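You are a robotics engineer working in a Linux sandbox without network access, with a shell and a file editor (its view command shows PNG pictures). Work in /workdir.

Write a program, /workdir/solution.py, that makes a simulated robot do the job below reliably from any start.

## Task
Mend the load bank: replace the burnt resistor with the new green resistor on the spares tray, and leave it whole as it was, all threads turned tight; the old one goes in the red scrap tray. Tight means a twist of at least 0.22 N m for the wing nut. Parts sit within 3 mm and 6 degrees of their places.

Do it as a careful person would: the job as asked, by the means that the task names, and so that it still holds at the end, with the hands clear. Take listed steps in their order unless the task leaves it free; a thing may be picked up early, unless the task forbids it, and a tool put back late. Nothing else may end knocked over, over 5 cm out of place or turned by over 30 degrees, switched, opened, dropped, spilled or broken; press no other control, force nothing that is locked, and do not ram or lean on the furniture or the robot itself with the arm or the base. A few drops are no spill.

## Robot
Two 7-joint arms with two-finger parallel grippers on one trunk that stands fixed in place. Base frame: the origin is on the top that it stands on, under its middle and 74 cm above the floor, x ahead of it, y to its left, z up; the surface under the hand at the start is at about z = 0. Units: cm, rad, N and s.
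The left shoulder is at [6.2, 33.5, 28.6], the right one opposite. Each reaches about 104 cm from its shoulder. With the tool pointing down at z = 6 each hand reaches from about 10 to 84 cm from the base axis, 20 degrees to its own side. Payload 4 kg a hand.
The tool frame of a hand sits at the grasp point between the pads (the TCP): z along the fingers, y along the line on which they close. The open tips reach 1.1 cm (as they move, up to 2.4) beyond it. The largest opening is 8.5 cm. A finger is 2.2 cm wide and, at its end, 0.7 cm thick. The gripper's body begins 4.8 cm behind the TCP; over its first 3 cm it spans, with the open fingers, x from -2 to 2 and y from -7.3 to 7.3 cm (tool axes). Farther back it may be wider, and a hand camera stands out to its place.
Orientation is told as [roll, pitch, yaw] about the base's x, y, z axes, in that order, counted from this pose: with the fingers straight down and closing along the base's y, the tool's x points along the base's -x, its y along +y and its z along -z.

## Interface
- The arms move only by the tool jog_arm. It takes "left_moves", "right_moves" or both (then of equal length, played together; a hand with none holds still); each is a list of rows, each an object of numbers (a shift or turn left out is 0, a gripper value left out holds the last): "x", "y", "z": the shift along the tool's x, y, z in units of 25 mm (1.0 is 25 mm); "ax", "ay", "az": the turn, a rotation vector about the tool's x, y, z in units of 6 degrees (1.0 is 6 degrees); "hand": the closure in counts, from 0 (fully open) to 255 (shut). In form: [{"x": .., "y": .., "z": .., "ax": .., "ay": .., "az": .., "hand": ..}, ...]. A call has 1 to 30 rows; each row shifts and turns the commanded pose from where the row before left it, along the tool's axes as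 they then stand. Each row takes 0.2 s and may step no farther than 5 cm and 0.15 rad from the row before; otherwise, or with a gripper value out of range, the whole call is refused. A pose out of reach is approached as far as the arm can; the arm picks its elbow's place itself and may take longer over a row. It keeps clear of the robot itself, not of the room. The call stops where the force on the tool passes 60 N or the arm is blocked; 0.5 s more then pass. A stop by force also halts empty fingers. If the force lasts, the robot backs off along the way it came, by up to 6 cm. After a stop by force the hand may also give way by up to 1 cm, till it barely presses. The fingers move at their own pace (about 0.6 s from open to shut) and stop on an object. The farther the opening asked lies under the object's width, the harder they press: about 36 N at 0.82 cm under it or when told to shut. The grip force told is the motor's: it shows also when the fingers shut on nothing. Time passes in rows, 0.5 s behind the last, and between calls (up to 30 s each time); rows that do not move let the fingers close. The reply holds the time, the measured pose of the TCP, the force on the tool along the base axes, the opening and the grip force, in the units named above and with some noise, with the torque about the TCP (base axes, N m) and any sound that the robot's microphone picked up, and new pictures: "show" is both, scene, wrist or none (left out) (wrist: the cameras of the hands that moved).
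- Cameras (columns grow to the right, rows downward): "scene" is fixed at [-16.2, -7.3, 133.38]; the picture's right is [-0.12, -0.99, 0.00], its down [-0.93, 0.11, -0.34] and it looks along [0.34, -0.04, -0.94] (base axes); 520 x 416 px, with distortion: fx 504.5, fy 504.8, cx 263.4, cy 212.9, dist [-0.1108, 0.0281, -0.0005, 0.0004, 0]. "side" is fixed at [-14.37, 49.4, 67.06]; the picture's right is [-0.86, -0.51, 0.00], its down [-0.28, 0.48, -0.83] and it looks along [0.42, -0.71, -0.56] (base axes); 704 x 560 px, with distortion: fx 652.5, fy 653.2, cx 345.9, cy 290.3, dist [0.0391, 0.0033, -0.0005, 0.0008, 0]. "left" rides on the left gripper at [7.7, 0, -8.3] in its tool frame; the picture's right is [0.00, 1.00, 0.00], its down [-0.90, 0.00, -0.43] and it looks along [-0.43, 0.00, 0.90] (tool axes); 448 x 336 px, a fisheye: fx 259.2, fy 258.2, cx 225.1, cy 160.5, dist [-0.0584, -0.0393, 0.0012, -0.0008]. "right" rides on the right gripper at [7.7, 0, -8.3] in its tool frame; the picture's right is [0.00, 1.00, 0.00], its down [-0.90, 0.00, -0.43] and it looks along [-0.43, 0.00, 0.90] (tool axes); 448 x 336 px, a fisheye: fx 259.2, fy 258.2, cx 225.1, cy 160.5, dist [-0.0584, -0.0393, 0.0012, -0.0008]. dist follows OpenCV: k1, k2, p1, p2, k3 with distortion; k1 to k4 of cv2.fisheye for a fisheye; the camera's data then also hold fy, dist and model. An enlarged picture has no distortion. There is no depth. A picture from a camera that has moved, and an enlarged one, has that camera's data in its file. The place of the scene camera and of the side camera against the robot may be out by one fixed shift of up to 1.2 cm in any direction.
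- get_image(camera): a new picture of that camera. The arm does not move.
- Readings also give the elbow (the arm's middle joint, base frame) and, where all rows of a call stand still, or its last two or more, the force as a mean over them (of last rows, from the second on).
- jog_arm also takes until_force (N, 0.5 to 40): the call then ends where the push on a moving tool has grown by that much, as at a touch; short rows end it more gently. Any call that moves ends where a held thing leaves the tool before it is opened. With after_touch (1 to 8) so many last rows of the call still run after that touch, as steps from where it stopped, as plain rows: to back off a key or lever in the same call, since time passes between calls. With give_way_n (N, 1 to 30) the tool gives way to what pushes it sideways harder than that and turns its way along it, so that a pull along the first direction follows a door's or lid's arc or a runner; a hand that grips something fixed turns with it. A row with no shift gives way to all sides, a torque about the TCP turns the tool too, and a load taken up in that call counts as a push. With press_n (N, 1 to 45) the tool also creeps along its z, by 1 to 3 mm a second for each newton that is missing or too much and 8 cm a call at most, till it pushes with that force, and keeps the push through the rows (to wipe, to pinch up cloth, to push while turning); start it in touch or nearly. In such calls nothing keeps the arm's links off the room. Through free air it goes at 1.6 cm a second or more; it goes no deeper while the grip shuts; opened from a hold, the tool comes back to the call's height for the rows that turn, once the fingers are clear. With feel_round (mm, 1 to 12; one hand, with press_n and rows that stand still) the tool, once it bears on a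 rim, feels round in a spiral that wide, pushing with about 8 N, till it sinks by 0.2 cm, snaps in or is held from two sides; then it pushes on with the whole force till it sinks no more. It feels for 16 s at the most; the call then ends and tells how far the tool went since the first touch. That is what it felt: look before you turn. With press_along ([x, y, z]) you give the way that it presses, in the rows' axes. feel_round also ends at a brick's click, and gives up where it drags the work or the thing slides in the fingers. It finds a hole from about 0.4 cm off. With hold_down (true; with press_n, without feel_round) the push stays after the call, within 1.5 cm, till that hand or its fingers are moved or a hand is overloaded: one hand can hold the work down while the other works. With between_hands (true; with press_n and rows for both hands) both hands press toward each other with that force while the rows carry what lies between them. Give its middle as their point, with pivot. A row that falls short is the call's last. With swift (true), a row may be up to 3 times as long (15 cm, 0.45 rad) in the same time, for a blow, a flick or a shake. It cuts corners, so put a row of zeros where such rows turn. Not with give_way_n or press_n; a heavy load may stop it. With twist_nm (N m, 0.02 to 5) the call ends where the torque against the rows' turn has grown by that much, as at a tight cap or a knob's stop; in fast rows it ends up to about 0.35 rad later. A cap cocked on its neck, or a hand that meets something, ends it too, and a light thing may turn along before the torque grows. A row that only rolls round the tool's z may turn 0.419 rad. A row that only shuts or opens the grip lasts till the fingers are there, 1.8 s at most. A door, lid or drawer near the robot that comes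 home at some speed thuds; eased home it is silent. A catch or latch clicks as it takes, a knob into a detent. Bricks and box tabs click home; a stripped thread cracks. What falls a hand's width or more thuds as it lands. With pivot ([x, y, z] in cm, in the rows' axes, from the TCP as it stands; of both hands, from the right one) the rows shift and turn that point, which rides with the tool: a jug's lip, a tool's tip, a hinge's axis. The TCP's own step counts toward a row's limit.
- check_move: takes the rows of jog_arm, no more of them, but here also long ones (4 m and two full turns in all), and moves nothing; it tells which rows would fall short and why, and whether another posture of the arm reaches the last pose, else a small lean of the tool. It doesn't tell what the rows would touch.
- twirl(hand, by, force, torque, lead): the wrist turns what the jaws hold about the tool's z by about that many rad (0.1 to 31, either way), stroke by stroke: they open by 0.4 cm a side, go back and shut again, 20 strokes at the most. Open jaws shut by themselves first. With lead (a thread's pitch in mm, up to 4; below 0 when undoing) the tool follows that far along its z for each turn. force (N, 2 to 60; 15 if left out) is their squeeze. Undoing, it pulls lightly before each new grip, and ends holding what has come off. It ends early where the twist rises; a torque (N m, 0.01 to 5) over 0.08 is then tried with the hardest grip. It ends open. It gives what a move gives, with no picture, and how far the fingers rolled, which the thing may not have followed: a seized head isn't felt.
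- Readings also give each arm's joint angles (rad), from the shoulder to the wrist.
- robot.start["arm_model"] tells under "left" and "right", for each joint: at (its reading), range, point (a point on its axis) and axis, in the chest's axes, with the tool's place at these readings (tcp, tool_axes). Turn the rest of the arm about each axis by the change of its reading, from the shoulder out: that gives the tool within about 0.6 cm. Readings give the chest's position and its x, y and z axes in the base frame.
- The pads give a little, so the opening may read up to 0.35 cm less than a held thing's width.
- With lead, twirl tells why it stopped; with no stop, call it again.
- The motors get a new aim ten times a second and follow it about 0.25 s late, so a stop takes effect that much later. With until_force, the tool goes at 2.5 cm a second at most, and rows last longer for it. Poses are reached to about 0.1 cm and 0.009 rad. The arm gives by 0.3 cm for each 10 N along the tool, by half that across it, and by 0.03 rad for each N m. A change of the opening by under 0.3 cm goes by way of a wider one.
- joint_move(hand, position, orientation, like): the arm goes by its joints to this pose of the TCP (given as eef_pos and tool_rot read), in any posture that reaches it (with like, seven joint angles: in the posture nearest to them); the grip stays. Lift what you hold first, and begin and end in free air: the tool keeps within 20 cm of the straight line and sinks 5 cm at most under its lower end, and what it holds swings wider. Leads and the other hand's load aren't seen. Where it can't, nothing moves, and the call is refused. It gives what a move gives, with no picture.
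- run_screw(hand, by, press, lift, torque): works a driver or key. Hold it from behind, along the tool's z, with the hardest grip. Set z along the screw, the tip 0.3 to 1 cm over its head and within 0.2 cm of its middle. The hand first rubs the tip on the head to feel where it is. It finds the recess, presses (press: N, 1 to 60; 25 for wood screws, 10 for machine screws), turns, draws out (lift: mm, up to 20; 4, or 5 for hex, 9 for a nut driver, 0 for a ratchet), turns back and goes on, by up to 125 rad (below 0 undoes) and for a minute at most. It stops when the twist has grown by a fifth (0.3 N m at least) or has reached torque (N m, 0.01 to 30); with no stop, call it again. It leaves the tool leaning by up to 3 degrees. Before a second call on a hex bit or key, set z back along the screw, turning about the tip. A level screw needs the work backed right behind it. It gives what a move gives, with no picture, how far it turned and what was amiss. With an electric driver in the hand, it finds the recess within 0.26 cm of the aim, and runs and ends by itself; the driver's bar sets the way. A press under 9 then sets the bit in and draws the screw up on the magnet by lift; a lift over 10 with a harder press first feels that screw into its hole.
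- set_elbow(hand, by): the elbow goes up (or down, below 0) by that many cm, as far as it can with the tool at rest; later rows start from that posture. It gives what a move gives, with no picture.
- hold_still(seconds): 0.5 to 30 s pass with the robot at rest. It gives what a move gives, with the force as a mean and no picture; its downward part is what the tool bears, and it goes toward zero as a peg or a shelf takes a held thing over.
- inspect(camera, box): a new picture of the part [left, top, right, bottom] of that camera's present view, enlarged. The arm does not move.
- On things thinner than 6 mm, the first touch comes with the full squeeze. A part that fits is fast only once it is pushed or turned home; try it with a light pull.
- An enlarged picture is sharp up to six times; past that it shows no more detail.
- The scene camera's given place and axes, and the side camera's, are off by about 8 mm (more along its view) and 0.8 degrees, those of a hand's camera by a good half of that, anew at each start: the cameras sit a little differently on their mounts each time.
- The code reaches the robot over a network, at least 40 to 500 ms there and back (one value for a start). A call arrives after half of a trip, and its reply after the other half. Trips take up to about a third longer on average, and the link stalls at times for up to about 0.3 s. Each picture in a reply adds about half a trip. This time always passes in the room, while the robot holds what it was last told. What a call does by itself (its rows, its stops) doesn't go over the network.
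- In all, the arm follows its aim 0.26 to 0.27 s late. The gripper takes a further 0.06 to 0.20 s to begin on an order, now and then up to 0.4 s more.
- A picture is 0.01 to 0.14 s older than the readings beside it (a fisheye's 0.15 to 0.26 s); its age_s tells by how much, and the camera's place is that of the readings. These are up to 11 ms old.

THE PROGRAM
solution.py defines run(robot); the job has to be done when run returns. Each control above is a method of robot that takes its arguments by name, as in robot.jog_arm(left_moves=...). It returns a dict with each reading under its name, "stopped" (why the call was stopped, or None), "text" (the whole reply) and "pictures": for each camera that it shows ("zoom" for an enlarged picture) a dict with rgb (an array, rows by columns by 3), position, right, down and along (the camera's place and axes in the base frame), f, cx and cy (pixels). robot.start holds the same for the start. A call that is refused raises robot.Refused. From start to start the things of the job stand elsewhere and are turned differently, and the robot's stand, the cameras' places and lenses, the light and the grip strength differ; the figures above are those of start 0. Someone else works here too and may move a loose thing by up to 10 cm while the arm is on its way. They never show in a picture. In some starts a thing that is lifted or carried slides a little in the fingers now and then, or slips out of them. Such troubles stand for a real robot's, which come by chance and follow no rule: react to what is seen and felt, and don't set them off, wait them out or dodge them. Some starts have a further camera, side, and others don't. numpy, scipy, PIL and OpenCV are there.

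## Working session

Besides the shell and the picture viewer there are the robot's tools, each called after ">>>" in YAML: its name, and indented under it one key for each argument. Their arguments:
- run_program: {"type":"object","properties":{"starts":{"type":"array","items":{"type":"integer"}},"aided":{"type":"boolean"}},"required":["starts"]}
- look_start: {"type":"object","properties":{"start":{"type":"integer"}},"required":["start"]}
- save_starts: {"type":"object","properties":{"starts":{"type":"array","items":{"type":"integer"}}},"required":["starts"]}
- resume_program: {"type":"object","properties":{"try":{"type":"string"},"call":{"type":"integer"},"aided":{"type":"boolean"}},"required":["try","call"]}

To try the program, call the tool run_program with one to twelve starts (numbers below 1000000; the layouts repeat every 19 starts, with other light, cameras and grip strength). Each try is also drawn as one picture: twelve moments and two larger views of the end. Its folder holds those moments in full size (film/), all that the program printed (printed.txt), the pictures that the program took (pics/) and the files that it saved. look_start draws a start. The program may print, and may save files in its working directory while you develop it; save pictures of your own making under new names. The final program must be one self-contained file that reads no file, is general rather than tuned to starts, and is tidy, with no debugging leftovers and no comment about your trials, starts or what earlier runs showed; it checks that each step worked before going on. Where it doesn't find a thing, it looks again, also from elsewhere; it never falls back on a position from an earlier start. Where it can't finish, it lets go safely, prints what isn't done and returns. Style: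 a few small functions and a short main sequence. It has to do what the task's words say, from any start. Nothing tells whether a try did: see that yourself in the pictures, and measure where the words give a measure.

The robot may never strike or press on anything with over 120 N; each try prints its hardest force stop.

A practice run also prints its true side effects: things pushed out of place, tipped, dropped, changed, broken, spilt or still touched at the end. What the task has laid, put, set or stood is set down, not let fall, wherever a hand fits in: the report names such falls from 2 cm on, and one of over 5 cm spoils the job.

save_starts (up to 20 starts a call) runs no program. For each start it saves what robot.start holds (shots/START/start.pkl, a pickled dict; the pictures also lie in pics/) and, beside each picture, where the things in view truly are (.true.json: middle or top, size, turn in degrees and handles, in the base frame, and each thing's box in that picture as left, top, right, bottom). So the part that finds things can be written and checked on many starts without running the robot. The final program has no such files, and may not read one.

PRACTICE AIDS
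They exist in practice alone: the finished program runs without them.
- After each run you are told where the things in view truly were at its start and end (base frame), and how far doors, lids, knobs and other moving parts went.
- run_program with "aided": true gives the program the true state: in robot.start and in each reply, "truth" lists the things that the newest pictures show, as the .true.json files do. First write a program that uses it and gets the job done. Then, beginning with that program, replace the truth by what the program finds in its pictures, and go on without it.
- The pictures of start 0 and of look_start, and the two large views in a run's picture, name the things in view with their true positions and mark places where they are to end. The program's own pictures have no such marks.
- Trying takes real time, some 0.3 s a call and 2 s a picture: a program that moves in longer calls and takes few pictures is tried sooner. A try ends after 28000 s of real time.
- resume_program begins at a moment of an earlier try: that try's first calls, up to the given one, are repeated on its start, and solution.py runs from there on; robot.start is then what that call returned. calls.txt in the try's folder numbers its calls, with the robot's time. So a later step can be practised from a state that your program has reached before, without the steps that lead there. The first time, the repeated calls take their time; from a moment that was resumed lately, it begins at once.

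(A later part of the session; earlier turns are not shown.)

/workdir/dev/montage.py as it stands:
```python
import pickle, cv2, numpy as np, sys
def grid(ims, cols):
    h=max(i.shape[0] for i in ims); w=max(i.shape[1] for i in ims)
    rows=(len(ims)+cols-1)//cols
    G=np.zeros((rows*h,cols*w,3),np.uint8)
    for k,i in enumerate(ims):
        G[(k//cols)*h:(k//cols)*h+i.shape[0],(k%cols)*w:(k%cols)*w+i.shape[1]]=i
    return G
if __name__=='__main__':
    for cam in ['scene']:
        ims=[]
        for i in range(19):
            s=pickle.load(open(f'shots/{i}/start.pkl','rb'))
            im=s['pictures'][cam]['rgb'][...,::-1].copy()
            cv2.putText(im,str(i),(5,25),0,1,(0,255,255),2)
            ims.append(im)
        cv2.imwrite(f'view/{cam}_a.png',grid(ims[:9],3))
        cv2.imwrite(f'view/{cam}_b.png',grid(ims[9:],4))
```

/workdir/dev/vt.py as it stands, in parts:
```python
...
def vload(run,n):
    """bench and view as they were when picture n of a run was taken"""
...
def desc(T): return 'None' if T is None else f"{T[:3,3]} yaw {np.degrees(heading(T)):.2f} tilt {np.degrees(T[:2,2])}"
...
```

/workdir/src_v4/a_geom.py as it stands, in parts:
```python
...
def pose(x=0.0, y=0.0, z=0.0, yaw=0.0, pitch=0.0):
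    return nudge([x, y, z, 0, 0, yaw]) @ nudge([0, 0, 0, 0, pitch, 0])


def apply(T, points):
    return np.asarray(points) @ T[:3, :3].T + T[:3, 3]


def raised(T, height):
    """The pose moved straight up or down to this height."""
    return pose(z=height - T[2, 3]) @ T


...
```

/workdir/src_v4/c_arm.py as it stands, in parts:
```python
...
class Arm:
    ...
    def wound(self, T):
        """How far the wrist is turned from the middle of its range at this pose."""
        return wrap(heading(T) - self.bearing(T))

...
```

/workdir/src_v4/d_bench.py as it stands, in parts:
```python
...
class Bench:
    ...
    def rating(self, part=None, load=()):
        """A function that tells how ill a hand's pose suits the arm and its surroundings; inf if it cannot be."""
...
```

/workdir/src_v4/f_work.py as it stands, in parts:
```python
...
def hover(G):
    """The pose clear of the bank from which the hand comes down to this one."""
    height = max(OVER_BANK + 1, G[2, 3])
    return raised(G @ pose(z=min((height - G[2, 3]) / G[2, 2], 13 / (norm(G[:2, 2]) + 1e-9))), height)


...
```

```bash
cd /workdir && cat dev/hook.py dev/drops.py dev/ed.py dev/vt.py dev/lg.sh dev/t33.py && ls runs | tail -30 && ls dev
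```

```text
# ================= DEV HOOK
import pickle, time, traceback
np.set_printoptions(precision=2, suppress=True, linewidth=220)
_S=dict(f=None,n=0,b=None,depth=0,view=None,truth=None,t0=time.time())
def log(*a):
    if _S['f'] is None: _S['f']=open('log.txt','a')
    print(*a,file=_S['f'],flush=True)
def desc(T): return 'None' if T is None else f"{T[:3,3]} y{np.degrees(heading(T)):.1f} t{np.degrees(T[:2,2]).round(1)}"
def _t(): return _S['b'].arm.reply['t'] if _S['b'] else 0
def _state(b):
    ix=lambda h: None if h is None else 'arm' if h is b.arm else b.parts.index(h)
    return dict(forms=[p.forms.index(p.form) if p.form in p.forms else dict(vars(p.form)) for p in b.parts],parts=[(ix(p.holder),p.local,p.seat) for p in b.parts],mount=b.arm.mount,clutter=b.clutter)
_bi=Bench.__init__
def _binit(self,robot): _bi(self,robot); _S['b']=self
Bench.__init__=_binit
_jog=Arm.jog
def _j(a,rows,**o):
    try: return _jog(a,rows,**o)
    finally:
        r=a.reply
        if 'feel_round' in o: log('   FR',[l for l in r['text'].split('\n') if ':' not in l[:24] or 'feel' in l or 'felt' in l])
        if o or r['stopped'] or abs(r[a.side+'_moment'][2])>.1 or 'out of reach' in r['text'] or (rows and 'hand' in rows[0]) or len(rows)>2:
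            log(f"  {r['t']} {a.side[0]}jog{len(rows)} {o or ''} {desc(a.pose)} F={a.read('force')} Mz={a.read('moment')[2]} w={a.read('grip_width')} {(r['stopped'] or '')[:90]}{' OUT' if 'out of reach' in r['text'] else ''} {[l for l in r['text'].split(chr(10)) if 'sound' in l.lower() or 'hear' in l.lower()] or ''}")
Arm.jog=_j
def _keep(name,tag):
    f=getattr(Arm,name)
    def g(a,*x):
        v=f(a,*x); _S['n']+=1; _S['view']=_S['n']
        lens=dict(v.lens,rgb=cv2.imencode('.png',v.lens['rgb'])[1])
        pickle.dump(dict(pic=lens,truth=a.reply.get('truth'),tool=v.tool,w=a.read('grip_width'),state=_state(_S['b']),t=a.reply['t'],by=traceback.extract_stack(limit=2)[0].name),open(f"v{_S['n']:03d}.pkl",'wb'))
        return v
    setattr(Arm,name,g)
_keep('look','z'); _keep('glance','g')
_settle=Arm.settle
def _s(a,goal,point=(0,0,0),**k):
    t=a.reply['t']; _settle(a,goal,point,**k); log(f"  {a.reply['t']} settle {a.reply['t']-t:.1f}s miss {apply(a.pose,point)-apply(goal,point)} F={a.read('force')}")
Arm.settle=_s
_un=Arm.unwind
def _u(a):
    log('  unwind from',a.read('joint angles')); _un(a); log('  ',a.reply['t'],'unwound',a.read('joint angles'),desc(a.pose))
Arm.unwind=_u
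_tw=Arm.twist
def _w(a):
    m=_tw(a); log(f"  twist {m:.3f} wound {np.degrees(a.wound(a.pose)):.1f}"); return m
Arm.twist=_w
_fit=fit
def fit(shapes,T,views,slack,*a,**k):
    R=_fit(shapes,T,views,slack,*a,**k); by=traceback.extract_stack(limit=3)
    by=by[1].name if not by[1].name.startswith('<') else by[0].name
    log(f"   fit v{_S['view']} {by} n{len(shapes)} seen {R[1]:.2f} d {desc(inv(T)@R[0])}"); return R
def _true(part):
    T=_S['b'].arm.reply.get('truth') or []; out=''
    for p in (part,_S['b'].bank):
        if p is None or not p.found: continue
        c=[t for t in T if p.name.replace('new','green') in t['name'] and 'centre' in t and 'leaf' not in t['name']]
        if c:
            t=min(c,key=lambda t:norm(t['centre']-apply(p.pose,[0,0,p.size[2]/2]))); out+=f" {p.name[:9]} {t['centre']} y{t['yaw']} t{t.get('tilt')}"
    return out
def _trace(name):
    f=globals()[name]
    def g(bench,*a,**k):
        part=a[0] if a and isinstance(a[0],Part) else None; c=time.process_time()
        tag=f"{name} {part.name if part else ''}"
        if name not in QUIET: log(f"{_t()} > {tag}")
        before=part.pose if part is not None and part.local is not None else None
        try: r=f(bench,*a,**k)
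        except Stuck as e:
            if not hasattr(e,'told'): e.told=1; log(f"{_t()} STUCK in {tag}: {e}",_true(part))
            raise
        if name in('lower','stroke','sight_held','release','tighten','mount','grasp'): log(f"   true {name}",_true(part))
        if name in QUIET or name in('seek',):
            log(f"{_t()} = {tag} -> {desc(r) if isinstance(r,np.ndarray) else r}",*(['form',part.forms.index(part.form) if part.form in part.forms else 'tmp','at',desc(part.pose),'d',desc(inv(before)@part.pose) if before is not None else '']+(['local',desc(part.local)] if part.holder else []) if part is not None and part.local is not None else []),f"cpu {time.process_time()-c:.1f}")
        return r
    g.__name__=name; globals()[name]=g
QUIET=('examine','identify','sight_seated','sight_held','choose_grip','lower','stroke')
for _n in QUIET+('survey','seek','grasp','lift','park','mount','unscrew','run_down','tighten','set_aside','scrap','install','screw_on','release','recover','tip_back','find_dropped','clamp','withdraw'):
    if _n in globals(): _trace(_n)
_run=run
def run(robot):
    try: _run(robot)
    except Exception: log(traceback.format_exc()); print('FAILED',traceback.format_exc()[-300:])
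    b=_S['b']; log('END',_t(),f"real {time.time()-_S['t0']:.0f} cpu {time.process_time():.0f}"); print('END',_t())
import os, re, resource
LAYOUTS={0: [27.6, -13.7], 1: [22.8, -11.7], 2: [16.3, -12.6], 3: [31.2, -13.8], 4: [28.2, -17.2], 5: [26.8, -5.0], 6: [23.9, -12.3], 7: [16.6, -12.6], 8: [20.8, -7.6], 9: [22.7, -11.1], 10: [25.0, -9.9], 11: [21.2, -14.3], 12: [53.7, -59.7], 13: [24.4, 4.8], 14: [16.3, -12.8], 15: [13.4, -6.8], 16: [16.8, -13.8], 17: [30.6, -6.5], 18: [19.4, -16.3]}
PLAN={4:[(3,0,50),(5,0,55),(9,0,40)], 5:[(9,0,45),(4,1,50),(2,0,50)], 6:[(4,0,55),(7,0,45),(5,1,50)], 8:[(5,0,50),(3,1,55),(9,0,45)]}
_todo=[]
_sh0=sight_held
def sight_held(bench,part):
    i=bench.parts.index(part); stage=int(bench.burnt.holder is None and i not in(7,9)); hit=[p for p in _todo if p[0]==i and p[1]==stage]
    if hit and not part.tip:
        _todo.remove(hit[0]); a=bench.arm; keep=a.pose
        T=cheapest([pose(*p) for p in bench.mat[::3]],lambda T: abs(apart(T,bench.bank.pose)-20)-2*min(bench.room(T[None,:3,3])[0],12)-2*min(norm(bench.clutter[:,:2]-T[:2,3],axis=1).min(),12)+abs(norm(T[:2,3]-a.shoulder[:2])-40)/2+(100 if T[0,3]<18 else 0))
        G=pose(*T[:2,3],part.carry,a.bearing(T)+np.clip(a.wound(keep),-.3,.3)); a.travel(G)
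        a.reaches(raised(G,16 if part.lugs else 8)@pose(pitch=np.radians(-hit[0][2])))
        bench.robot.jog_arm(right_moves=[grip_row(part.width+1.5),{},{}]); a.reply=bench.robot.jog_arm(right_moves=[{}]); hold,a.hold=a.hold,0
        a.reaches(G); a.reply=bench.robot.jog_arm(right_moves=[grip_row(part.width-1)]); a.hold=hold
        name=part.name.replace('new','green'); c=[t for t in bench.robot.get_image(camera='right')['truth'] if t['name']==name and t['foot_top_z'][0]<1.25]
        log('DROPPED',part.name,desc(G),[(t['centre'],t['yaw'],t['tilt']) for t in c])
        a.jog([{}])
    return _sh0(bench,part)
_run1=run
def run(robot):
    c=[t for t in robot.start['truth'] if t['name']=='load bank base'][0]['centre'][:2]; _N=min(LAYOUTS,key=lambda k:norm(np.subtract(LAYOUTS[k],c))); _todo.extend(PLAN.get(_N,[]))
    log('START',_N,_todo,os.getcwd()); _run1(robot); log('MEM',resource.getrusage(0).ru_maxrss//1024)
def sub(f,a,b):
    f='/workdir/'+f; s=open(f).read(); assert s.count(a)==1,(f,a,s.count(a)); open(f,'w').write(s.replace(a,b))
def cut(f,a,z,b):
    f='/workdir/'+f; s=open(f).read(); i=s.index(a); j=s.index(z,i) if z else len(s); open(f,'w').write(s[:i]+b+s[j:])
import sys, glob, pickle, json, os, time
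sys.path.insert(0,'/workdir/dev')
for f in sorted(glob.glob('/workdir/src/[a-y]_*.py')): exec(compile(open(f).read(),f,'exec'))
from montage import grid as mgrid
np.set_printoptions(precision=3, suppress=True, linewidth=200)
def load(f,mount=np.eye(4)):
    d=pickle.load(open(f,'rb')); T=np.eye(4); T[:3,:3]=d['R']; T[:3,3]=d['p']
    if T[2,2]<0: T=T@np.diag([1,-1,-1,1.])
    v=View(d['pic'],T,placed(gripper(float(d['w'])),T),mount); v.truth=d['truth']; v.w=float(d['w']); v.name=os.path.basename(f)[7:-4]; return v
class FakeRobot:
    def __init__(s,start): s.start=start
def bench_of(s=0): return Bench(FakeRobot(pickle.load(open(f'/workdir/shots/{s}/start.pkl','rb'))))
def setarm(b,T,w):
    b.arm.reply=dict(b.arm.reply,right_eef_pos=T[:3,3],right_tool_rot=Rotation.from_matrix((T@pose(yaw=pi))[:3,:3]).as_euler('xyz'),right_grip_width=w)
def vload(run,n):
    """bench and view as they were when picture n of a run was taken"""
    f=glob.glob(f'/workdir/runs/{run}/v{n:03d}.pkl')[0]; d=pickle.load(open(f,'rb')); b=bench_of(); st=d['state']
    for p,(h,l,s) in zip(b.parts,st['parts']): p.holder=None if h is None else b.arm if h=='arm' else b.parts[h]; p.local=l; p.seat=s
    for p,k in zip(b.parts,st.get('forms',[])): p.form=p.forms[k] if isinstance(k,int) else Form(**{a:x for a,x in k.items() if a!='size'})
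    b.arm.mount=st['mount']; b.clutter=st['clutter']; setarm(b,d['tool'],d['w'])
    v=b.arm.view(dict(d['pic'],rgb=cv2.imdecode(d['pic']['rgb'],1))); v.truth=d['truth']; v.name=f"{run.split('start')[-1]} v{n} {d['by']}"; v.by=d['by']; v.t=d['t']
    b.arm.look=lambda *a:v; b.arm.glance=lambda:v
    return b,v
def vlist(run,by=None):
    out=[]
    for f in sorted(glob.glob(f'/workdir/runs/{run}/v[0-9]*.pkl')):
        if by is None or pickle.load(open(f,'rb'))['by'] in by: out.append(int(os.path.basename(f)[1:-4]))
    return out
def tr(v,name,near=None):
    c=[t for t in v.truth if t['name']==name]
    if near is not None: c.sort(key=lambda t:norm(np.array(t['centre'])-near))
    return c[0] if c else None
def overlay(v,shapes,screens=(),step=0.1,S=1,reach=None,label=''):
    im=cv2.resize(v.lens['rgb'][...,::-1],None,fx=S,fy=S,interpolation=cv2.INTER_CUBIC)
    if shapes:
        p,uv,n,s=v.edges(shapes,list(screens),step)
        for u in (uv+.5)*S-.5: cv2.circle(im,tuple(np.round(u).astype(int).tolist()),0 if S<=1 else 1,(0,0,255),-1)
    cv2.putText(im,getattr(v,'name','')+' '+label,(3,14),0,.45,(0,255,255),1)
    return im
def save(ims,cols,name='a'): cv2.imwrite(f'/workdir/view/{name}.png',mgrid(ims,cols))
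def desc(T): return 'None' if T is None else f"{T[:3,3]} yaw {np.degrees(heading(T)):.2f} tilt {np.degrees(T[:2,2])}"
def shot(s):
    st=pickle.load(open(f'/workdir/shots/{s}/start.pkl','rb')); T={}
    for f in glob.glob(f'/workdir/shots/{s}/pics/*.true.json'):
        for t in json.load(open(f))['things']:
            if t['name']=='green resistor' and t['centre'][2]>6: continue
            T[t['name']]=t
    return st,T
def mdesc(m): return f"{m[:3,3]} {np.degrees(Rotation.from_matrix(m[:3,:3]).as_rotvec())}"
sed -E 's/ +/ /g; s/\[ /[/g; s/ \]/]/g; s/t\[-?0\. -?0\.\]//g; s/-0\. /0 /g; s/0\. /0 /g;s/-?0\.\]/0]/g; s/([ [-])0\./\1./g' "$@" | cut -c1-${W:-200}
from vt import *
def show(items,cols=4,size=330):
    ims=[]
    for r,n in items:
        b,v=vload(r,n); im=overlay(v,None); ims.append(cv2.resize(im,(size,int(size*im.shape[0]/im.shape[1]))))
    save(ims,cols)
if __name__=='__main__':
    a=sys.argv[1:]; show([(f"{x.split(':')[0][:3]}_start{x.split(':')[0][3:]}",int(n)) for x in a for n in x.split(':')[1].split(',')])
019_start60
019_start64
019_start68
019_start70
019_start73
019_start75
020_start76
020_start77
020_start78
020_start79
020_start83
020_start85
020_start87
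020_start88
020_start90
020_start91
020_start92
020_start94
021_start76
021_start77
021_start78
021_start79
021_start80
021_start81
021_start82
021_start84
021_start87
021_start88
021_start90
021_start91
__pycache__
aided_v1.py
drops.py
e1.py
e2.py
e3.py
e4.py
e5.py
ed.py
empty.py
exp1.py
exp2.py
exp3.py
exp4.py
g.py
hook.py
lg.sh
lib.py
logonly.py
montage.py
mount0.pkl
mount12.pkl
mount13.pkl
mount19.pkl
mount30.pkl
mount31.pkl
mount33.pkl
mount34.pkl
mount37.pkl
pk.py
t1.py
t10.py
t11.py
t12.py
t13.py
t2.py
t20.py
t21.py
t22.py
t23.py
t24.py
t25.py
t26.py
t27.py
t28.py
t29.py
t3.py
t30.py
t31.py
t32.py
t33.py
t4.py
t5.py
t6.py
t7.py
t8.py
t9.py
vt.py
```

```bash
cd /workdir && grep -l "slipped" runs/*/log.txt runs/*/printed.txt 2>/dev/null; for f in $(grep -l "slipped" runs/*/log.txt | grep -v "021_start8[0124]"); do echo "== $f"; grep -n -B4 -A6 "slipped" $f | W=220 bash dev/lg.sh | head -30; done; grep -n -B8 "does not sit right" runs/021_start77/log.txt | W=200 bash dev/lg.sh
```

```text
runs/017_start58/log.txt
runs/021_start80/log.txt
runs/021_start81/log.txt
runs/021_start82/log.txt
runs/021_start84/log.txt
runs/017_start58/printed.txt
runs/019_start59/printed.txt
runs/021_start80/printed.txt
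runs/021_start81/printed.txt
runs/021_start82/printed.txt
runs/021_start84/printed.txt
== runs/017_start58/log.txt
129- fit v23 sight_held n4 seen .80 d [-.04 -.02 -.02] y1.9 t[0 .1]
130- true sight_held wing nut [34.1, -12.0, 20.3] y84.0 t0 load bank [22.8, -11.7, 8.4] y-90.0 t0
131-255.7 = sight_held wing nut -> None at [34.1 -12.1 19.4] y84.4 t[.2 0] d [-.04 -.02 -.02] y1.9 t[0 .1] local [0 -.02 -2.5] y1.7 t[-.1 .1] cpu .4
132- 259.3 rjog38 {'until_force': 4.0} [34.03 -11.99 18.44] y82.3 t[.4 .1] F=[-.2 .1 .6] Mz=-.01 w=0.28 stopped in row 9 (right hand): the held thing left the tool; the commanded pose is now the ['heard: thud']
133:259.3 STUCK in lower wing nut: the part slipped out of the fingers wing nut [22.8, -7.5, 16.4] y-90.0 t0 load bank [22.8, -11.7, 8.4] y-90.0 t0
134-259.3 > recover 
135- 260.6 rjog1 [34.02 -12. 18.41] y82.3 t[.4 .1] F=[-.2 -.4 .3] Mz=0.0 w=4.57 
136- 263.3 rjog10 {'until_force': 15} [34.01 -12.04 23.06] y82.2 t[.3 .1] F=[0 -.2 0] Mz=-.02 w=4.57 
137-263.3 > set_aside wing nut
138-263.3 > grasp wing nut
139- 264.2 rjog1 [34. -12.04 23.01] y82.3 t[.4 .1] F=[0 -.2 0] Mz=-.03 w=4.57 
398-608.8 > release new resistor
399- 610.0 rjog1 [22.93 -15.98 13.29] y147.0 t[.7 -1.1] F=[0 .2 .3] Mz=0.03 w=5.86 
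400- 611.5 rjog4 [23.23 -16.12 23.14] y147.0 t[.7 -1.1] F=[-.4 .3 .5] Mz=-.01 w=5.86 
401- true release new resis [22.0, -15.8, 7.9] y-89.0 t0 load bank [22.8, -11.7, 8.4] y-90.0 t0
402- fit v50 recognise n2 seen .76 d [.01 -.03 .07] y-.0 
403- fit v50 recognise n2 seen .76 d [.25 -.03 .07] y-.0 
404- fit v50 recognise n2 seen .45 d [0 0 0] y0.9 
405-611.5 = sight_seated new resistor -> True form 0 at [22.89 -15.9 2.4] y-175.8  d [0 0 0] y4.4  local [4.2 0 2.4] y-85.6  cpu 1.5
406:611.5 STUCK in install new resistor: the new resistor does not sit right new resis [22.0, -15.8, 7.9] y-89.0 t0 load bank [22.8, -11.7, 8.4] y-90.0 t0
```

```bash
cd /workdir && for s in 80 81 82 84; do echo "=== $s"; grep -E "DROPPED|STUCK|> (seek|tip_back|recover|find_dropped|grasp|park)|= (identify|seek)" runs/021_start$s/log.txt | W=190 bash dev/lg.sh | head -48; done
```

```text
=== 80
57.6 > seek scrap tray
82.6 = identify scrap tray -> True form 0 at [23.5 16.17 0] y62.0  d cpu .3
82.6 = seek scrap tray -> None form 0 at [23.5 16.17 0] y62.0  d cpu 4.6
82.6 > seek new resistor
105.2 = identify new resistor -> True form 0 at [25.6 -49.87 0] y63.8  d cpu 3.2
105.2 = seek new resistor -> None form 0 at [25.6 -49.87 0] y63.8  d cpu 17.9
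245.4 > grasp wing nut
255.5 > park wing nut
DROPPED wing nut [34. 1.5 22.] y51.4  [([37.8, 5.9, .9], 52.0, 0)]
275.2 STUCK in park wing nut: the part slipped out of the fingers wing nut [29.5, -13.2, 16.4] y-108.0 t0 load bank [28.2, -17.2, 8.4] y-108.0 t0
275.2 > recover wing nut
278.3 > find_dropped wing nut
278.3 > seek wing nut
287.3 = identify wing nut -> True form 0 at [37.67 5.93 0] y-127.7  d cpu 10.6
287.3 = seek wing nut -> None form 0 at [37.67 5.93 0] y-127.7  d [3.83 4.38 0] y-127.7  cpu 14.3
412.9 > grasp wing nut
422.2 > park wing nut
445.4 > grasp clamp bar
461.1 > park clamp bar
484.2 > grasp ceramic bush
501.2 > park ceramic bush
DROPPED ceramic bush [35.5 -37.5 22.] y-25.8  [([40.7, -40.2, 1.5], -70.0, 16)]
521.7 STUCK in park ceramic bush: the part slipped out of the fingers ceramic b [40.7, -40.2, 1.5] y-70.0 t16 load bank [28.2, -17.2, 8.4] y-108.0 t0
521.7 > recover ceramic bush
524.2 > find_dropped ceramic bush
524.2 > seek ceramic bush
533.6 = identify ceramic bush -> False cpu 2.4
539.6 = identify ceramic bush -> False cpu 2.0
544.9 = identify ceramic bush -> True form 1 at [47.19 -32.17 0] y-.1  d cpu 2.1
544.9 = seek ceramic bush -> None form 1 at [47.19 -32.17 0] y-.1  d [11.63 5.34 0] y-.1  cpu 12.7
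544.9 > grasp ceramic bush
551.5 STUCK in grasp ceramic bush: the arm was held up: stopped in row 7 (right hand): the arm was blocked (forearm on something outside); the commanded pose is now the measured one ceramic 
551.5 > recover ceramic bush
553.5 > grasp ceramic bush
556.5 STUCK in grasp ceramic bush: the arm was held up: stopped in row 1 (right hand): the arm was blocked (forearm on something outside); the commanded pose is now the measured one ceramic 
556.5 > recover ceramic bush
558.5 > grasp ceramic bush
561.5 STUCK in grasp ceramic bush: the arm was held up: stopped in row 1 (right hand): the arm was blocked (forearm on something outside); the commanded pose is now the measured one ceramic 
=== 81
56.2 > seek scrap tray
80.6 = identify scrap tray -> True form 0 at [26.08 17.91 0] y67.4  d cpu .4
80.6 = seek scrap tray -> None form 0 at [26.08 17.91 0] y67.4  d cpu 4.0
80.6 > seek new resistor
98.2 = identify new resistor -> True form 0 at [28.5 -24.61 0] y82.5  d cpu 3.4
98.2 = seek new resistor -> None form 0 at [28.5 -24.61 0] y82.5  d cpu 16.7
216.7 > grasp wing nut
227.8 > park wing nut
367.1 > grasp wing nut
377.3 > park wing nut
401.0 > grasp clamp bar
415.6 > park clamp bar
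DROPPED clamp bar [19. 7.5 22.] y72.1  [([20.3, 13.8, 3.2], -112.0, 19)]
436.5 STUCK in park clamp bar: the part slipped out of the fingers clamp bar [20.3, 13.8, 3.2] y-112.0 t19 load bank [26.8, -5.0, 8.4] y-67.0 t0
436.5 > recover clamp bar
439.1 > find_dropped clamp bar
439.1 > seek clamp bar
446.7 = identify clamp bar -> True form 0 at [20.21 13.65 0] y68.1  d cpu 1.2
446.7 = seek clamp bar -> None form 0 at [20.21 13.65 0] y68.1  d [1.06 6.18 0] y68.1  cpu 4.4
446.7 > grasp clamp bar
449.4 STUCK in choose_grip clamp bar: the hand cannot get at the clamp bar clamp bar [20.3, 13.8, 3.2] y-112.0 t19 load bank [26.8, -5.0, 8.4] y-67.0 t0
449.4 > recover clamp bar
451.4 > grasp clamp bar
452.3 STUCK in choose_grip clamp bar: the hand cannot get at the clamp bar clamp bar [20.3, 13.8, 3.2] y-112.0 t19 load bank [26.8, -5.0, 8.4] y-67.0 t0
452.3 > recover clamp bar
454.3 > grasp clamp bar
455.3 STUCK in choose_grip clamp bar: the hand cannot get at the clamp bar clamp bar [20.3, 13.8, 3.2] y-112.0 t19 load bank [26.8, -5.0, 8.4] y-67.0 t0
=== 82
57.7 > seek scrap tray
79.8 = identify scrap tray -> True form 0 at [18.57 15.22 0] y89.0  d cpu .2
79.8 = seek scrap tray -> None form 0 at [18.57 15.22 0] y89.0  d cpu 3.8
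79.8 > seek new resistor
98.3 = identify new resistor -> True form 0 at [35.43 -39.17 0] y-15.1  d cpu 3.7
98.3 = seek new resistor -> None form 0 at [35.43 -39.17 0] y-15.1  d cpu 16.4
220.3 > grasp wing nut
230.5 > park wing nut
375.3 > grasp wing nut
385.2 > park wing nut
DROPPED wing nut [31. 7.5 22.] y75.5  [([32.0, 11.5, .9], -108.0, 180), ([31.0, -3.0, .9], 51.0, 0)]
404.9 STUCK in park wing nut: the part slipped out of the fingers wing nut [32.0, 11.5, .9] y-108.0 t180 load bank [23.9, -12.3, 8.4] y-68.0 t0
404.9 > recover wing nut
407.4 > find_dropped wing nut
407.4 > seek wing nut
414.0 = identify wing nut -> True form 0 at [31.99 11.41 0] y70.3  d cpu 8.9
414.0 = seek wing nut -> None form 0 at [31.99 11.41 0] y70.3  d [.84 3.81 0] y70.3  cpu 10.9
414.0 > grasp clamp bar
440.3 > park clamp bar
462.5 > grasp ceramic bush
478.3 > park ceramic bush
498.6 > grasp burnt resistor
DROPPED burnt resistor [37. -27. 30] y28.2  []
539.9 STUCK in scrap burnt resistor: the part slipped out of the fingers 
539.9 > recover burnt resistor
542.2 > find_dropped burnt resistor
542.2 > seek burnt resistor
550.8 = identify burnt resistor -> True form 1 at [46.86 -16.43 0] y89.9  d cpu 3.7
550.8 = seek burnt resistor -> None form 1 at [46.86 -16.43 0] y89.9  d [9.76 10.64 0] y89.9  cpu 7.5
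550.8 > grasp burnt resistor
559.8 > seek burnt resistor
573.4 = identify burnt resistor -> True form 1 at [37.72 -32.81 0] y28.7  d cpu 2.9
573.4 = seek burnt resistor -> None form 1 at [37.72 -32.81 0] y28.7  d [-16.39 9.11 0] y-61.2  cpu 8.0
580.1 > seek burnt resistor
591.6 = identify burnt resistor -> True form 1 at [36.6 -33.45 0] y28.6  d cpu 2.7
591.6 = seek burnt resistor -> None form 1 at [36.6 -33.45 0] y28.6  d [-1.29 -.03 0] y-.0  cpu 7.0
612.1 STUCK in grasp burnt resistor: the fingers do not get round the burnt resistor 
612.1 > recover burnt resistor
614.0 > grasp burnt resistor
640.7 STUCK in grasp burnt resistor: the fingers do not get round the burnt resistor 
640.7 > recover burnt resistor
642.6 > grasp burnt resistor
669.6 STUCK in grasp burnt resistor: the fingers do not get round the burnt resistor 
=== 84
60.5 > seek scrap tray
84.1 = identify scrap tray -> True form 0 at [20.41 18.16 0] y-78.2  d cpu .2
84.1 = seek scrap tray -> None form 0 at [20.41 18.16 0] y-78.2  d cpu 3.8
84.1 > seek new resistor
103.3 = identify new resistor -> True form 0 at [25.98 -39.01 0] y154.7  d cpu 3.2
103.3 = seek new resistor -> None form 0 at [25.98 -39.01 0] y154.7  d cpu 14.7
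234.6 > grasp wing nut
245.3 > park wing nut
387.2 > grasp wing nut
397.7 > park wing nut
422.1 > grasp clamp bar
437.5 > park clamp bar
461.5 > grasp ceramic bush
481.3 > park ceramic bush
DROPPED ceramic bush [37. -25.5 22.] y30.8  [([40.2, -22.2, .9], -24.0, 0)]
502.2 STUCK in park ceramic bush: the part slipped out of the fingers ceramic b [40.2, -22.2, .9] y-24.0 t0 load bank [20.8, -7.6, 8.4] y-83.0 t0
502.2 > recover ceramic bush
504.9 > find_dropped ceramic bush
504.9 > seek ceramic bush
513.0 = identify ceramic bush -> True form 2 at [40.25 -22.17 0] y0.0  d cpu 1.8
513.0 = seek ceramic bush -> None form 2 at [40.25 -22.17 0] y0.0  d [3.34 3.19 0] y0.0  cpu 4.5
513.0 > grasp ceramic bush
592.4 > tip_back ceramic bush
592.4 > park ceramic bush
611.8 STUCK in lower ceramic bush: the arm does not reach [13. -39. 4.] ceramic b [12.8, -37.7, 20.6] y4.0 t90 load bank [20.8, -7.6, 8.4] y-83.0 t0
611.8 > recover ceramic bush
613.9 > park ceramic bush
627.1 STUCK in lower ceramic bush: the arm does not reach [13. -39. 4.] ceramic b [12.6, -37.6, 20.8] y4.0 t90 load bank [20.8, -7.6, 8.4] y-83.0 t0
627.1 > recover ceramic bush
629.2 > park ceramic bush
642.5 STUCK in lower ceramic bush: the arm does not reach [13. -39. 4.] ceramic b [12.8, -37.5, 20.7] y4.0 t90 load bank [20.8, -7.6, 8.4] y-83.0 t0
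642.5 > recover 
644.6 > park ceramic bush
658.4 STUCK in lower ceramic bush: the arm does not reach [13. -39. 4.] ceramic b [12.7, -37.5, 20.7] y5.0 t90 load bank [20.8, -7.6, 8.4] y-83.0 t0
658.4 > recover 
660.5 > park ceramic bush
673.8 STUCK in lower ceramic bush: the arm does not reach [13. -39. 4.] ceramic b [12.7, -37.6, 20.8] y4.0 t90 load bank [20.8, -7.6, 8.4] y-83.0 t0
673.8 > recover 
675.9 > park ceramic bush
689.0 STUCK in lower ceramic bush: the arm does not reach [13. -39. 4.] ceramic b [12.7, -37.5, 20.8] y4.0 t90 load bank [20.8, -7.6, 8.4] y-83.0 t0
689.0 > recover 
691.1 > park ceramic bush
704.5 STUCK in lower ceramic bush: the arm does not reach [13. -39. 4.] ceramic b [12.6, -37.4, 21.0] y4.0 t90 load bank [20.8, -7.6, 8.4] y-83.0 t0
```

View /workdir/start0/pics/000_side.png

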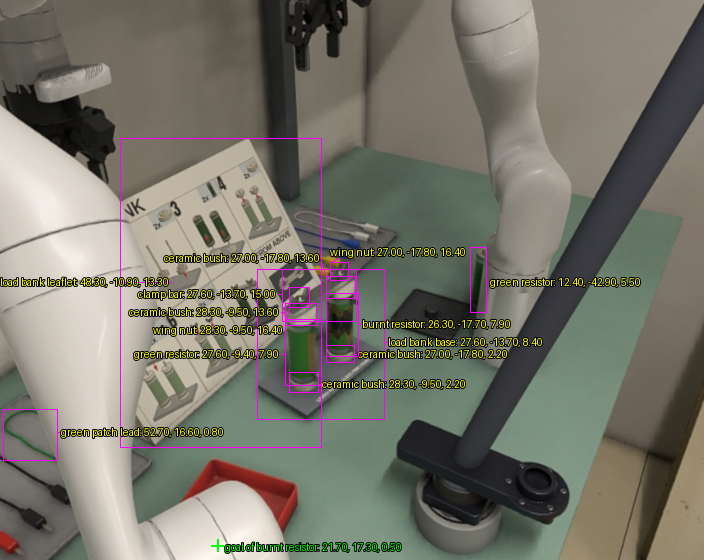

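```bash
cd /workdir && cat runs/019_start59/printed.txt | head; grep -n -A3 -B3 "slipped\|Traceback" runs/019_start59/log.txt 2>/dev/null| W=220 bash dev/lg.sh | head -20; ls runs/021_start82 | head -80 | tr '\n' ' '; grep -n "identify" runs/021_start8[0124]/log.txt | W=150 bash dev/lg.sh; grep -n "fit v.* recognise" runs/021_start82/log.txt | tail -40 | W=150 bash dev/lg.sh
```

```text
trying again: the part slipped out of the fingers
trying again: the hand cannot get at the clamp bar
END 406.8
238-405.5 > grasp clamp bar
239- 406.8 rjog1 [16.4 -12.55 23.01] y45.1 t[.1 -.3] F=[-.6 -.6 -.2] Mz=0.01 w=4.17 
240-406.8 STUCK in choose_grip clamp bar: the hand cannot get at the clamp bar 
241:Traceback (most recent call last):
242- File "solution.py", line 1265, in run
243- persist(bench,drop,part,0 if part is bench.spare else (0,0,6)[(k+i)%3])
244- ~~~~~~~^^^^^^^^^^^^^^^^^^^^^^^^^^^^^^^^^^^^^^^^^^^^^^^^^^^^^^^^^^^^^^^^
calls.txt film film.png log.txt pics printed.txt solution.py v001.pkl v002.pkl v003.pkl v004.pkl v005.pkl v006.pkl v007.pkl v008.pkl v009.pkl v010.pkl v011.pkl v012.pkl v013.pkl v014.pkl v015.pkl v016.pkl v017.pkl v018.pkl v019.pkl v020.pkl v021.pkl v022.pkl v023.pkl v024.pkl v025.pkl v026.pkl v027.pkl v028.pkl v029.pkl v030.pkl v031.pkl v032.pkl v033.pkl v034.pkl v035.pkl v036.pkl v037.pkl v038.pkl v039.pkl v040.pkl v041.pkl v042.pkl v043.pkl v044.pkl v045.pkl v046.pkl v047.pkl v048.pkl v049.pkl v050.pkl v051.pkl v052.pkl v053.pkl v054.pkl v055.pkl v056.pkl v057.pkl v058.pkl v059.pkl v060.pkl v061.pkl v062.pkl runs/021_start80/log.txt:36:82.6 = identify scrap tray -> True form 0 at [23.5 16.17 0] y62.0  d cpu .3
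runs/021_start80/log.txt:46:105.2 = identify new resistor -> True form 0 at [25.6 -49.87 0] y63.8  d cpu 3.2
runs/021_start80/log.txt:157:287.3 = identify wing nut -> True form 0 at [37.67 5.93 0] y-127.7  d cpu 10.6
runs/021_start80/log.txt:329:533.6 = identify ceramic bush -> False cpu 2.4
runs/021_start80/log.txt:337:539.6 = identify ceramic bush -> False cpu 2.0
runs/021_start80/log.txt:345:544.9 = identify ceramic bush -> True form 1 at [47.19 -32.17 0] y-.1  d cpu 2.1
runs/021_start81/log.txt:35:80.6 = identify scrap tray -> True form 0 at [26.08 17.91 0] y67.4  d cpu .4
runs/021_start81/log.txt:44:98.2 = identify new resistor -> True form 0 at [28.5 -24.61 0] y82.5  d cpu 3.4
runs/021_start81/log.txt:275:446.7 = identify clamp bar -> True form 0 at [20.21 13.65 0] y68.1  d cpu 1.2
runs/021_start82/log.txt:36:79.8 = identify scrap tray -> True form 0 at [18.57 15.22 0] y89.0  d cpu .2
runs/021_start82/log.txt:46:98.3 = identify new resistor -> True form 0 at [35.43 -39.17 0] y-15.1  d cpu 3.7
runs/021_start82/log.txt:254:414.0 = identify wing nut -> True form 0 at [31.99 11.41 0] y70.3  d cpu 8.9
runs/021_start82/log.txt:355:550.8 = identify burnt resistor -> True form 1 at [46.86 -16.43 0] y89.9  d cpu 3.7
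runs/021_start82/log.txt:374:573.4 = identify burnt resistor -> True form 1 at [37.72 -32.81 0] y28.7  d cpu 2.9
runs/021_start82/log.txt:390:591.6 = identify burnt resistor -> True form 1 at [36.6 -33.45 0] y28.6  d cpu 2.7
runs/021_start84/log.txt:35:84.1 = identify scrap tray -> True form 0 at [20.41 18.16 0] y-78.2  d cpu .2
runs/021_start84/log.txt:45:103.3 = identify new resistor -> True form 0 at [25.98 -39.01 0] y154.7  d cpu 3.2
runs/021_start84/log.txt:319:513.0 = identify ceramic bush -> True form 2 at [40.25 -22.17 0] y0.0  d cpu 1.8
362: fit v44 recognise n2 seen .36 d [-.06 .02 0] y0.1 
363: fit v44 recognise n2 seen .35 d [.07 .02 0] y0.1 
369: fit v46 recognise n2 seen .23 d [-.01 -.09 0] y0.0 
370: fit v46 recognise n2 seen .25 d [.07 .06 0] y0.0 
371: fit v46 recognise n2 seen .44 d [0 0 0] y1.7 
372: fit v46 recognise n2 seen .89 d [.03 .01 0] y-.5 
373: fit v46 recognise n2 seen .74 d [.04 -.03 0] y-.5 
379: fit v47 recognise n2 seen .19 d [.21 -.03 0] y0.8 
380: fit v47 recognise n2 seen .16 d [.02 -.02 0] y0.8 
385: fit v49 recognise n2 seen .22 d [0 -.09 0] y0.0 
386: fit v49 recognise n2 seen .30 d [.03 .1 0] y0.0 
387: fit v49 recognise n2 seen .44 d [0 0 0] y1.7 
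388: fit v49 recognise n2 seen .78 d [-.02 .05 0] y-.6 
389: fit v49 recognise n2 seen .45 d [-.14 .08 0] y0.5 
395: fit v50 recognise n2 seen .74 d [.05 0 0] y-.1 
396: fit v50 recognise n2 seen .76 d [-.23 -.02 0] y-.1 
402: fit v51 recognise n2 seen .75 d [.01 -.02 0] y0.0 
403: fit v51 recognise n2 seen .76 d [-.24 .02 0] y0.0 
408: fit v52 recognise n2 seen .77 d [-.01 .03 0] y-.1 
409: fit v52 recognise n2 seen .76 d [-.29 0 0] y-.1 
420: fit v53 recognise n2 seen .75 d [-.01 -.03 0] y0.1 
421: fit v53 recognise n2 seen .74 d [-.26 .02 0] y0.1 
426: fit v54 recognise n2 seen .75 d [-.07 -.01 0] y-.0 
427: fit v54 recognise n2 seen .74 d [.21 .01 0] y-.1 
432: fit v55 recognise n2 seen .75 d [0 -.04 0] y0.1 
433: fit v55 recognise n2 seen .75 d [-.25 .01 0] y0.0 
439: fit v56 recognise n2 seen .76 d [-.06 0 0] y-.1 
440: fit v56 recognise n2 seen .78 d [-.34 -.03 0] y-.1 
446: fit v57 recognise n2 seen .76 d [-.06 -.04 0] y-.1 
447: fit v57 recognise n2 seen .79 d [-.3 .01 0] y-.0 
458: fit v58 recognise n2 seen .74 d [.01 .01 0] y0.1 
459: fit v58 recognise n2 seen .75 d [-.27 -.02 0] y0.1 
465: fit v59 recognise n2 seen .76 d [.01 -.01 0] y-.0 
466: fit v59 recognise n2 seen .76 d [-.28 -.03 0] y-.1 
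471: fit v60 recognise n2 seen .74 d [-.1 -.01 0] y0.0 
472: fit v60 recognise n2 seen .75 d [.19 .02 0] y0.0 
477: fit v61 recognise n2 seen .73 d [0 -.01 0] y0.0 
478: fit v61 recognise n2 seen .73 d [-.35 0 0] y0.1 
483: fit v62 recognise n2 seen .75 d [-.08 0 0] y-.0 
484: fit v62 recognise n2 seen .76 d [.17 -.04 0] y-.1 
```

```bash
cd /workdir && sed -n '320,372p' runs/021_start84/log.txt | grep -v "fit v" | W=170 bash dev/lg.sh; cat > dev/t34.py <<'E'
from vt import *
b,v=vload('021_start82',50); p=b.burnt; print(desc(p.pose))
rate=b.rating(p)
for g in p.grips:
    G=p.pose@g; print(desc(G), round(b.arm.wound(G),2), rate(G), rate(hover(G)), hover(G)[:3,3], [round(norm(apply(T,[0,0,31])-b.arm.shoulder),1) for T in (G,raised(G,30))])
c=b.clutter; top={}
for x,y,z in c: top[(x,y)]=max(top.get((x,y),0),z)
for x in np.arange(70,20,-3.):
    print(f"{x:4.0f}",' '.join(f"{top.get((x,y),0):2.0f}" if top.get((x,y),0) else ' .' for y in np.arange(30,-66,-3.)))
print([ (t['name'],t['centre'],t.get('size'),t.get('yaw')) for t in v.truth if 'leaf' in t['name']])
E
OMP_NUM_THREADS=1 python3 dev/t34.py
```

```text
513.0 = seek ceramic bush -> None form 2 at [40.25 -22.17 0] y0.0  d [3.34 3.19 0] y0.0  cpu 4.5
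513.0 > set_aside ceramic bush
513.0 > grasp ceramic bush
 516.4 rjog1 [39.89 -22.27 32.82] y17.3 t[0 -.3] F=[-.4 -.8 .3] Mz=0.02 w=6.25 
516.4 = choose_grip ceramic bush -> [-.33 .8 2.28] y-67.5 t[-16.8 40.6] form 2 at [40.25 -22.17 0] y0.0  d [0 0 0] y0.0  cpu .0
 521.1 rjog18 [35.03 -9.37 23.1] y-67.2 t[-16.9 40.8] F=[.5 -.3 -.1] Mz=0.01 w=6.25 
521.1 = examine ceramic bush -> True form 2 at [40.31 -22.22 0] y0.0  d [.06 -.05 0] y0.0  cpu .4
 533.3 rjog50 {'until_force': 4.0} [39.73 -20.84 3.71] y-67.1 t[-16.8 40.3] F=[-.1 -.5 .3] Mz=0.0 w=6.25 stopped in row 18 (right hand): the force on the tool changed by 
 535.6 rjog7 [34.63 -8.69 22.86] y-67.1 t[-16.8 40.3] F=[-.1 -.2 .1] Mz=0.03 w=6.25 
 536.7 rjog1 [34.65 -8.7 22.84] y-67.1 t[-16.8 40.3] F=[-.1 -.6 -.5] Mz=-.01 w=6.25 
536.7 = choose_grip ceramic bush -> [-.33 .8 2.28] y-67.5 t[-16.8 40.6] form 2 at [40.31 -22.22 0] y0.0  d [0 0 0] y0.0  cpu .1
538.0 = examine ceramic bush -> True form 2 at [40.32 -22.2 0] y0.0  d [.01 .01 0] y0.0  cpu .4
 550.4 rjog49 {'until_force': 4.0} [39.84 -21.23 3.29] y-67.5 t[-16.8 40.6] F=[-.8 .2 -.3] Mz=-.01 w=6.25 stopped in row 19 (right hand): the force on the tool changed by
 552.7 rjog7 [34.82 -9.25 23.] y-66.9 t[-16.8 40.6] F=[.4 .2 -.3] Mz=-.01 w=6.25 
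 553.7 rjog1 [34.85 -9.27 22.97] y-67.0 t[-16.7 40.7] F=[.9 -.2 -1.] Mz=-.01 w=6.25 
553.7 = choose_grip ceramic bush -> [-.33 .8 2.28] y-67.5 t[-16.8 40.6] form 2 at [40.32 -22.2 0] y0.0  d [0 0 0] y0.0  cpu .1
555.1 = examine ceramic bush -> True form 2 at [40.3 -22.21 0] y0.0  d [-.02 -.01 0] y0.0  cpu .3
 567.6 rjog49 {'until_force': 4.0} [39.98 -21.17 3.] y-67.4 t[-16.9 40.4] F=[.4 -.5 -.4] Mz=0.02 w=6.25 stopped in row 19 (right hand): the force on the tool changed by a
 569.9 rjog7 [34.92 -9.07 23.02] y-67.4 t[-16.9 40.4] F=[.9 0 .3] Mz=0.05 w=6.25 
 570.9 rjog1 [34.93 -9.08 22.98] y-67.4 t[-16.9 40.4] F=[0 .2 .3] Mz=-.03 w=6.25 
570.9 = choose_grip ceramic bush -> [-.33 .8 2.28] y-67.5 t[-16.8 40.6] form 2 at [40.3 -22.21 0] y0.0  d [0 0 0] y0.0  cpu .1
572.2 = examine ceramic bush -> True form 2 at [40.3 -22.21 0] y0.0  d [0 .01 0] y0.0  cpu .4
 584.7 rjog49 {'until_force': 4.0} [40 -21.48 2.51] y-67.5 t[-16.8 40.5] F=[-.7 .3 .6] Mz=0.04 w=6.25 
 588.5 settle 3.8s miss [0 .04 .03] F=[-.8 -.2 2.6]
 590.5 rjog1 [40.1 -21.39 2.28] y-67.5 t[-16.9 40.7] F=[-.7 -.1 3.] Mz=0.02 w=4.23 
 true grasp ceramic b [40.4, -22.2, .9] y-22.0 t0 load bank [20.8, -7.6, 8.4] y-83.0 t0
590.5 > lift ceramic bush
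 592.4 rjog5 {'until_force': 7} [40.11 -21.33 4.75] y-67.3 t[-16.8 40.7] F=[.1 .2 -.3] Mz=0.01 w=4.23 
592.4 > tip_back ceramic bush
592.4 > park ceramic bush
 598.3 rjog8 [40.09 -21.41 30.05] y-67.4 t[-16.7 40.7] F=[-.9 -.4 -1.1] Mz=0.0 w=4.23 
 601.4 rjog11 [35.52 -38.63 29.93] y-97.2  F=[.6 -1.4 -.5] Mz=-.04 w=4.23 
 604.8 rjog8 [12.78 -39.03 30.04] y-86.3 t[2.5 -36.8] F=[-.3 .3 -.3] Mz=0.03 w=4.23 
 true sight_held ceramic b [12.7, -37.7, 29.2] y4.0 t90 load bank [20.8, -7.6, 8.4] y-83.0 t0
604.8 = sight_held ceramic bush -> True form tmp at [12.98 -39.1 27.09] y-86.0 t[-.1 0] d [.1 .19 .08] y0.3 t[-.3 -.2] local [1.96 .19 -2.2] y0.3 t[-36.9 -.2] cpu .4
 611.8 rjog53 {'until_force': 4.0} [12.85 -39.09 21.46] y-86.3 t[2.5 -36.7] F=[.2 .5 .4] Mz=-.01 w=4.23 OUT 
611.8 STUCK in lower ceramic bush: the arm does not reach [13. -39. 4.] ceramic b [12.8, -37.7, 20.6] y4.0 t90 load bank [20.8, -7.6, 8.4] y-83.0 t0
611.8 > recover ceramic bush
611.8 > lift ceramic bush
 613.9 rjog6 {'until_force': 7} [12.87 -39.18 24.06] y-86.3 t[2.5 -36.7] F=[.2 .3 -.2] Mz=-.02 w=4.23 
613.9 > park ceramic bush
 618.7 rjog3 [12.93 -39.13 29.87] y-86.3 t[2.5 -36.8] F=[-.3 .4 -.2] Mz=-.02 w=4.23 
[ 36.6   -33.452   0.   ] yaw 28.62 tilt [0. 0.]
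[ 37.154 -33.149   2.901] yaw 28.62 tilt [28.849 15.741] 0.5 71.36596291545034 30.789378643056757 [ 48.566 -26.923  23.   ] [np.float64(47.5), np.float64(54.5)]
[ 36.046 -33.754   2.901] yaw -151.38 tilt [-28.849 -15.741] -2.62 inf inf [ 24.634 -39.98   23.   ] [np.float64(17.2), np.float64(31.8)]
[ 35.86  -33.855   2.707] yaw 28.62 tilt [-38.529 -21.022] 0.53 inf inf [ 24.448 -40.082  23.   ] [np.float64(16.3), np.float64(26.2)]
[ 37.34  -33.048   2.707] yaw -151.38 tilt [38.529 21.022] -2.64 inf inf [ 48.751 -26.821  23.   ] [np.float64(53.7), np.float64(57.5)]
  70  .  .  .  .  .  .  .  .  .  .  .  .  .  .  .  .  .  . 36 36 36 36 36 36 36 36 36 36 36 36 36 36
  67  3  3  3  3  3  3  .  .  .  .  .  .  .  .  .  .  .  .  .  .  .  .  3  3  3  3 36 36 36 36 36 36
  64  6  6  6  6  6  6  .  .  .  .  .  .  .  .  .  .  .  .  .  .  .  . 15 15 15 10 10  6  6  3  .  .
  61 27 10 27  6  6  6  .  3 36 27 36 36 36 36 36 36 27 10 27 22  3 22 15 15 15 10 10  6  6  3  .  .
  58 36 10 10 10 10  6  .  6 36 36 36 36 36 36 36 36 36 36 36 36 36 27 27 27 22 22 22 22  6  3  .  .
  55 36 36 36 36 10 36  . 10 36 36 36 36 36 36 36 36 36 36 27 27 27 22 22 22 22 15 10 10  6  3  .  .
  52  6 15 15 15 15 15  . 36 36 36 36 36 36 36 36 36 27 27 27 22 22  . 15 15 15 10 10  6  6  3  .  .
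  49  6 10 10  3 36  6  . 36 36 36 36 36 36 36 36 36 27 27 27 22 22  . 15 15 15 10 10  6  6  3  .  .
  46  6 10 10 15 15 15  . 22 22 22 22 22 27 27 27 27 27 27 27 22 22  . 15 15 15 10 10  6  6  3  .  .
  43  6 10 10 10 10  6  .  .  .  .  .  .  .  .  .  .  .  .  .  .  .  . 10 10 10 10 10  6  6  3  .  .
  40  .  .  .  .  .  .  .  .  .  .  .  .  .  .  .  .  .  .  .  .  .  .  .  .  .  .  .  .  .  .  .  .
  37  .  .  .  .  .  .  .  .  .  .  .  .  .  .  .  .  .  .  .  .  .  .  .  .  .  .  .  .  .  .  .  .
  34  .  .  .  .  .  .  .  .  .  .  .  .  .  .  .  .  .  .  .  .  .  .  .  .  .  .  .  .  .  .  .  .
  31  .  .  .  .  .  .  .  .  .  .  .  .  .  .  .  .  .  .  .  .  .  .  .  .  .  .  .  .  .  .  .  .
  28  .  .  .  .  .  .  .  .  .  .  .  .  .  .  .  .  .  .  .  .  .  3  .  .  .  .  .  .  .  .  .  .
  25  .  .  .  .  .  .  .  .  .  .  .  .  .  .  .  .  .  .  .  .  .  6  6  3  .  .  .  .  .  .  .  .
  22  .  .  .  .  .  .  .  .  .  .  .  .  .  .  .  .  .  .  .  .  6  6  6  3  .  .  .  .  .  .  .  .
[]
```

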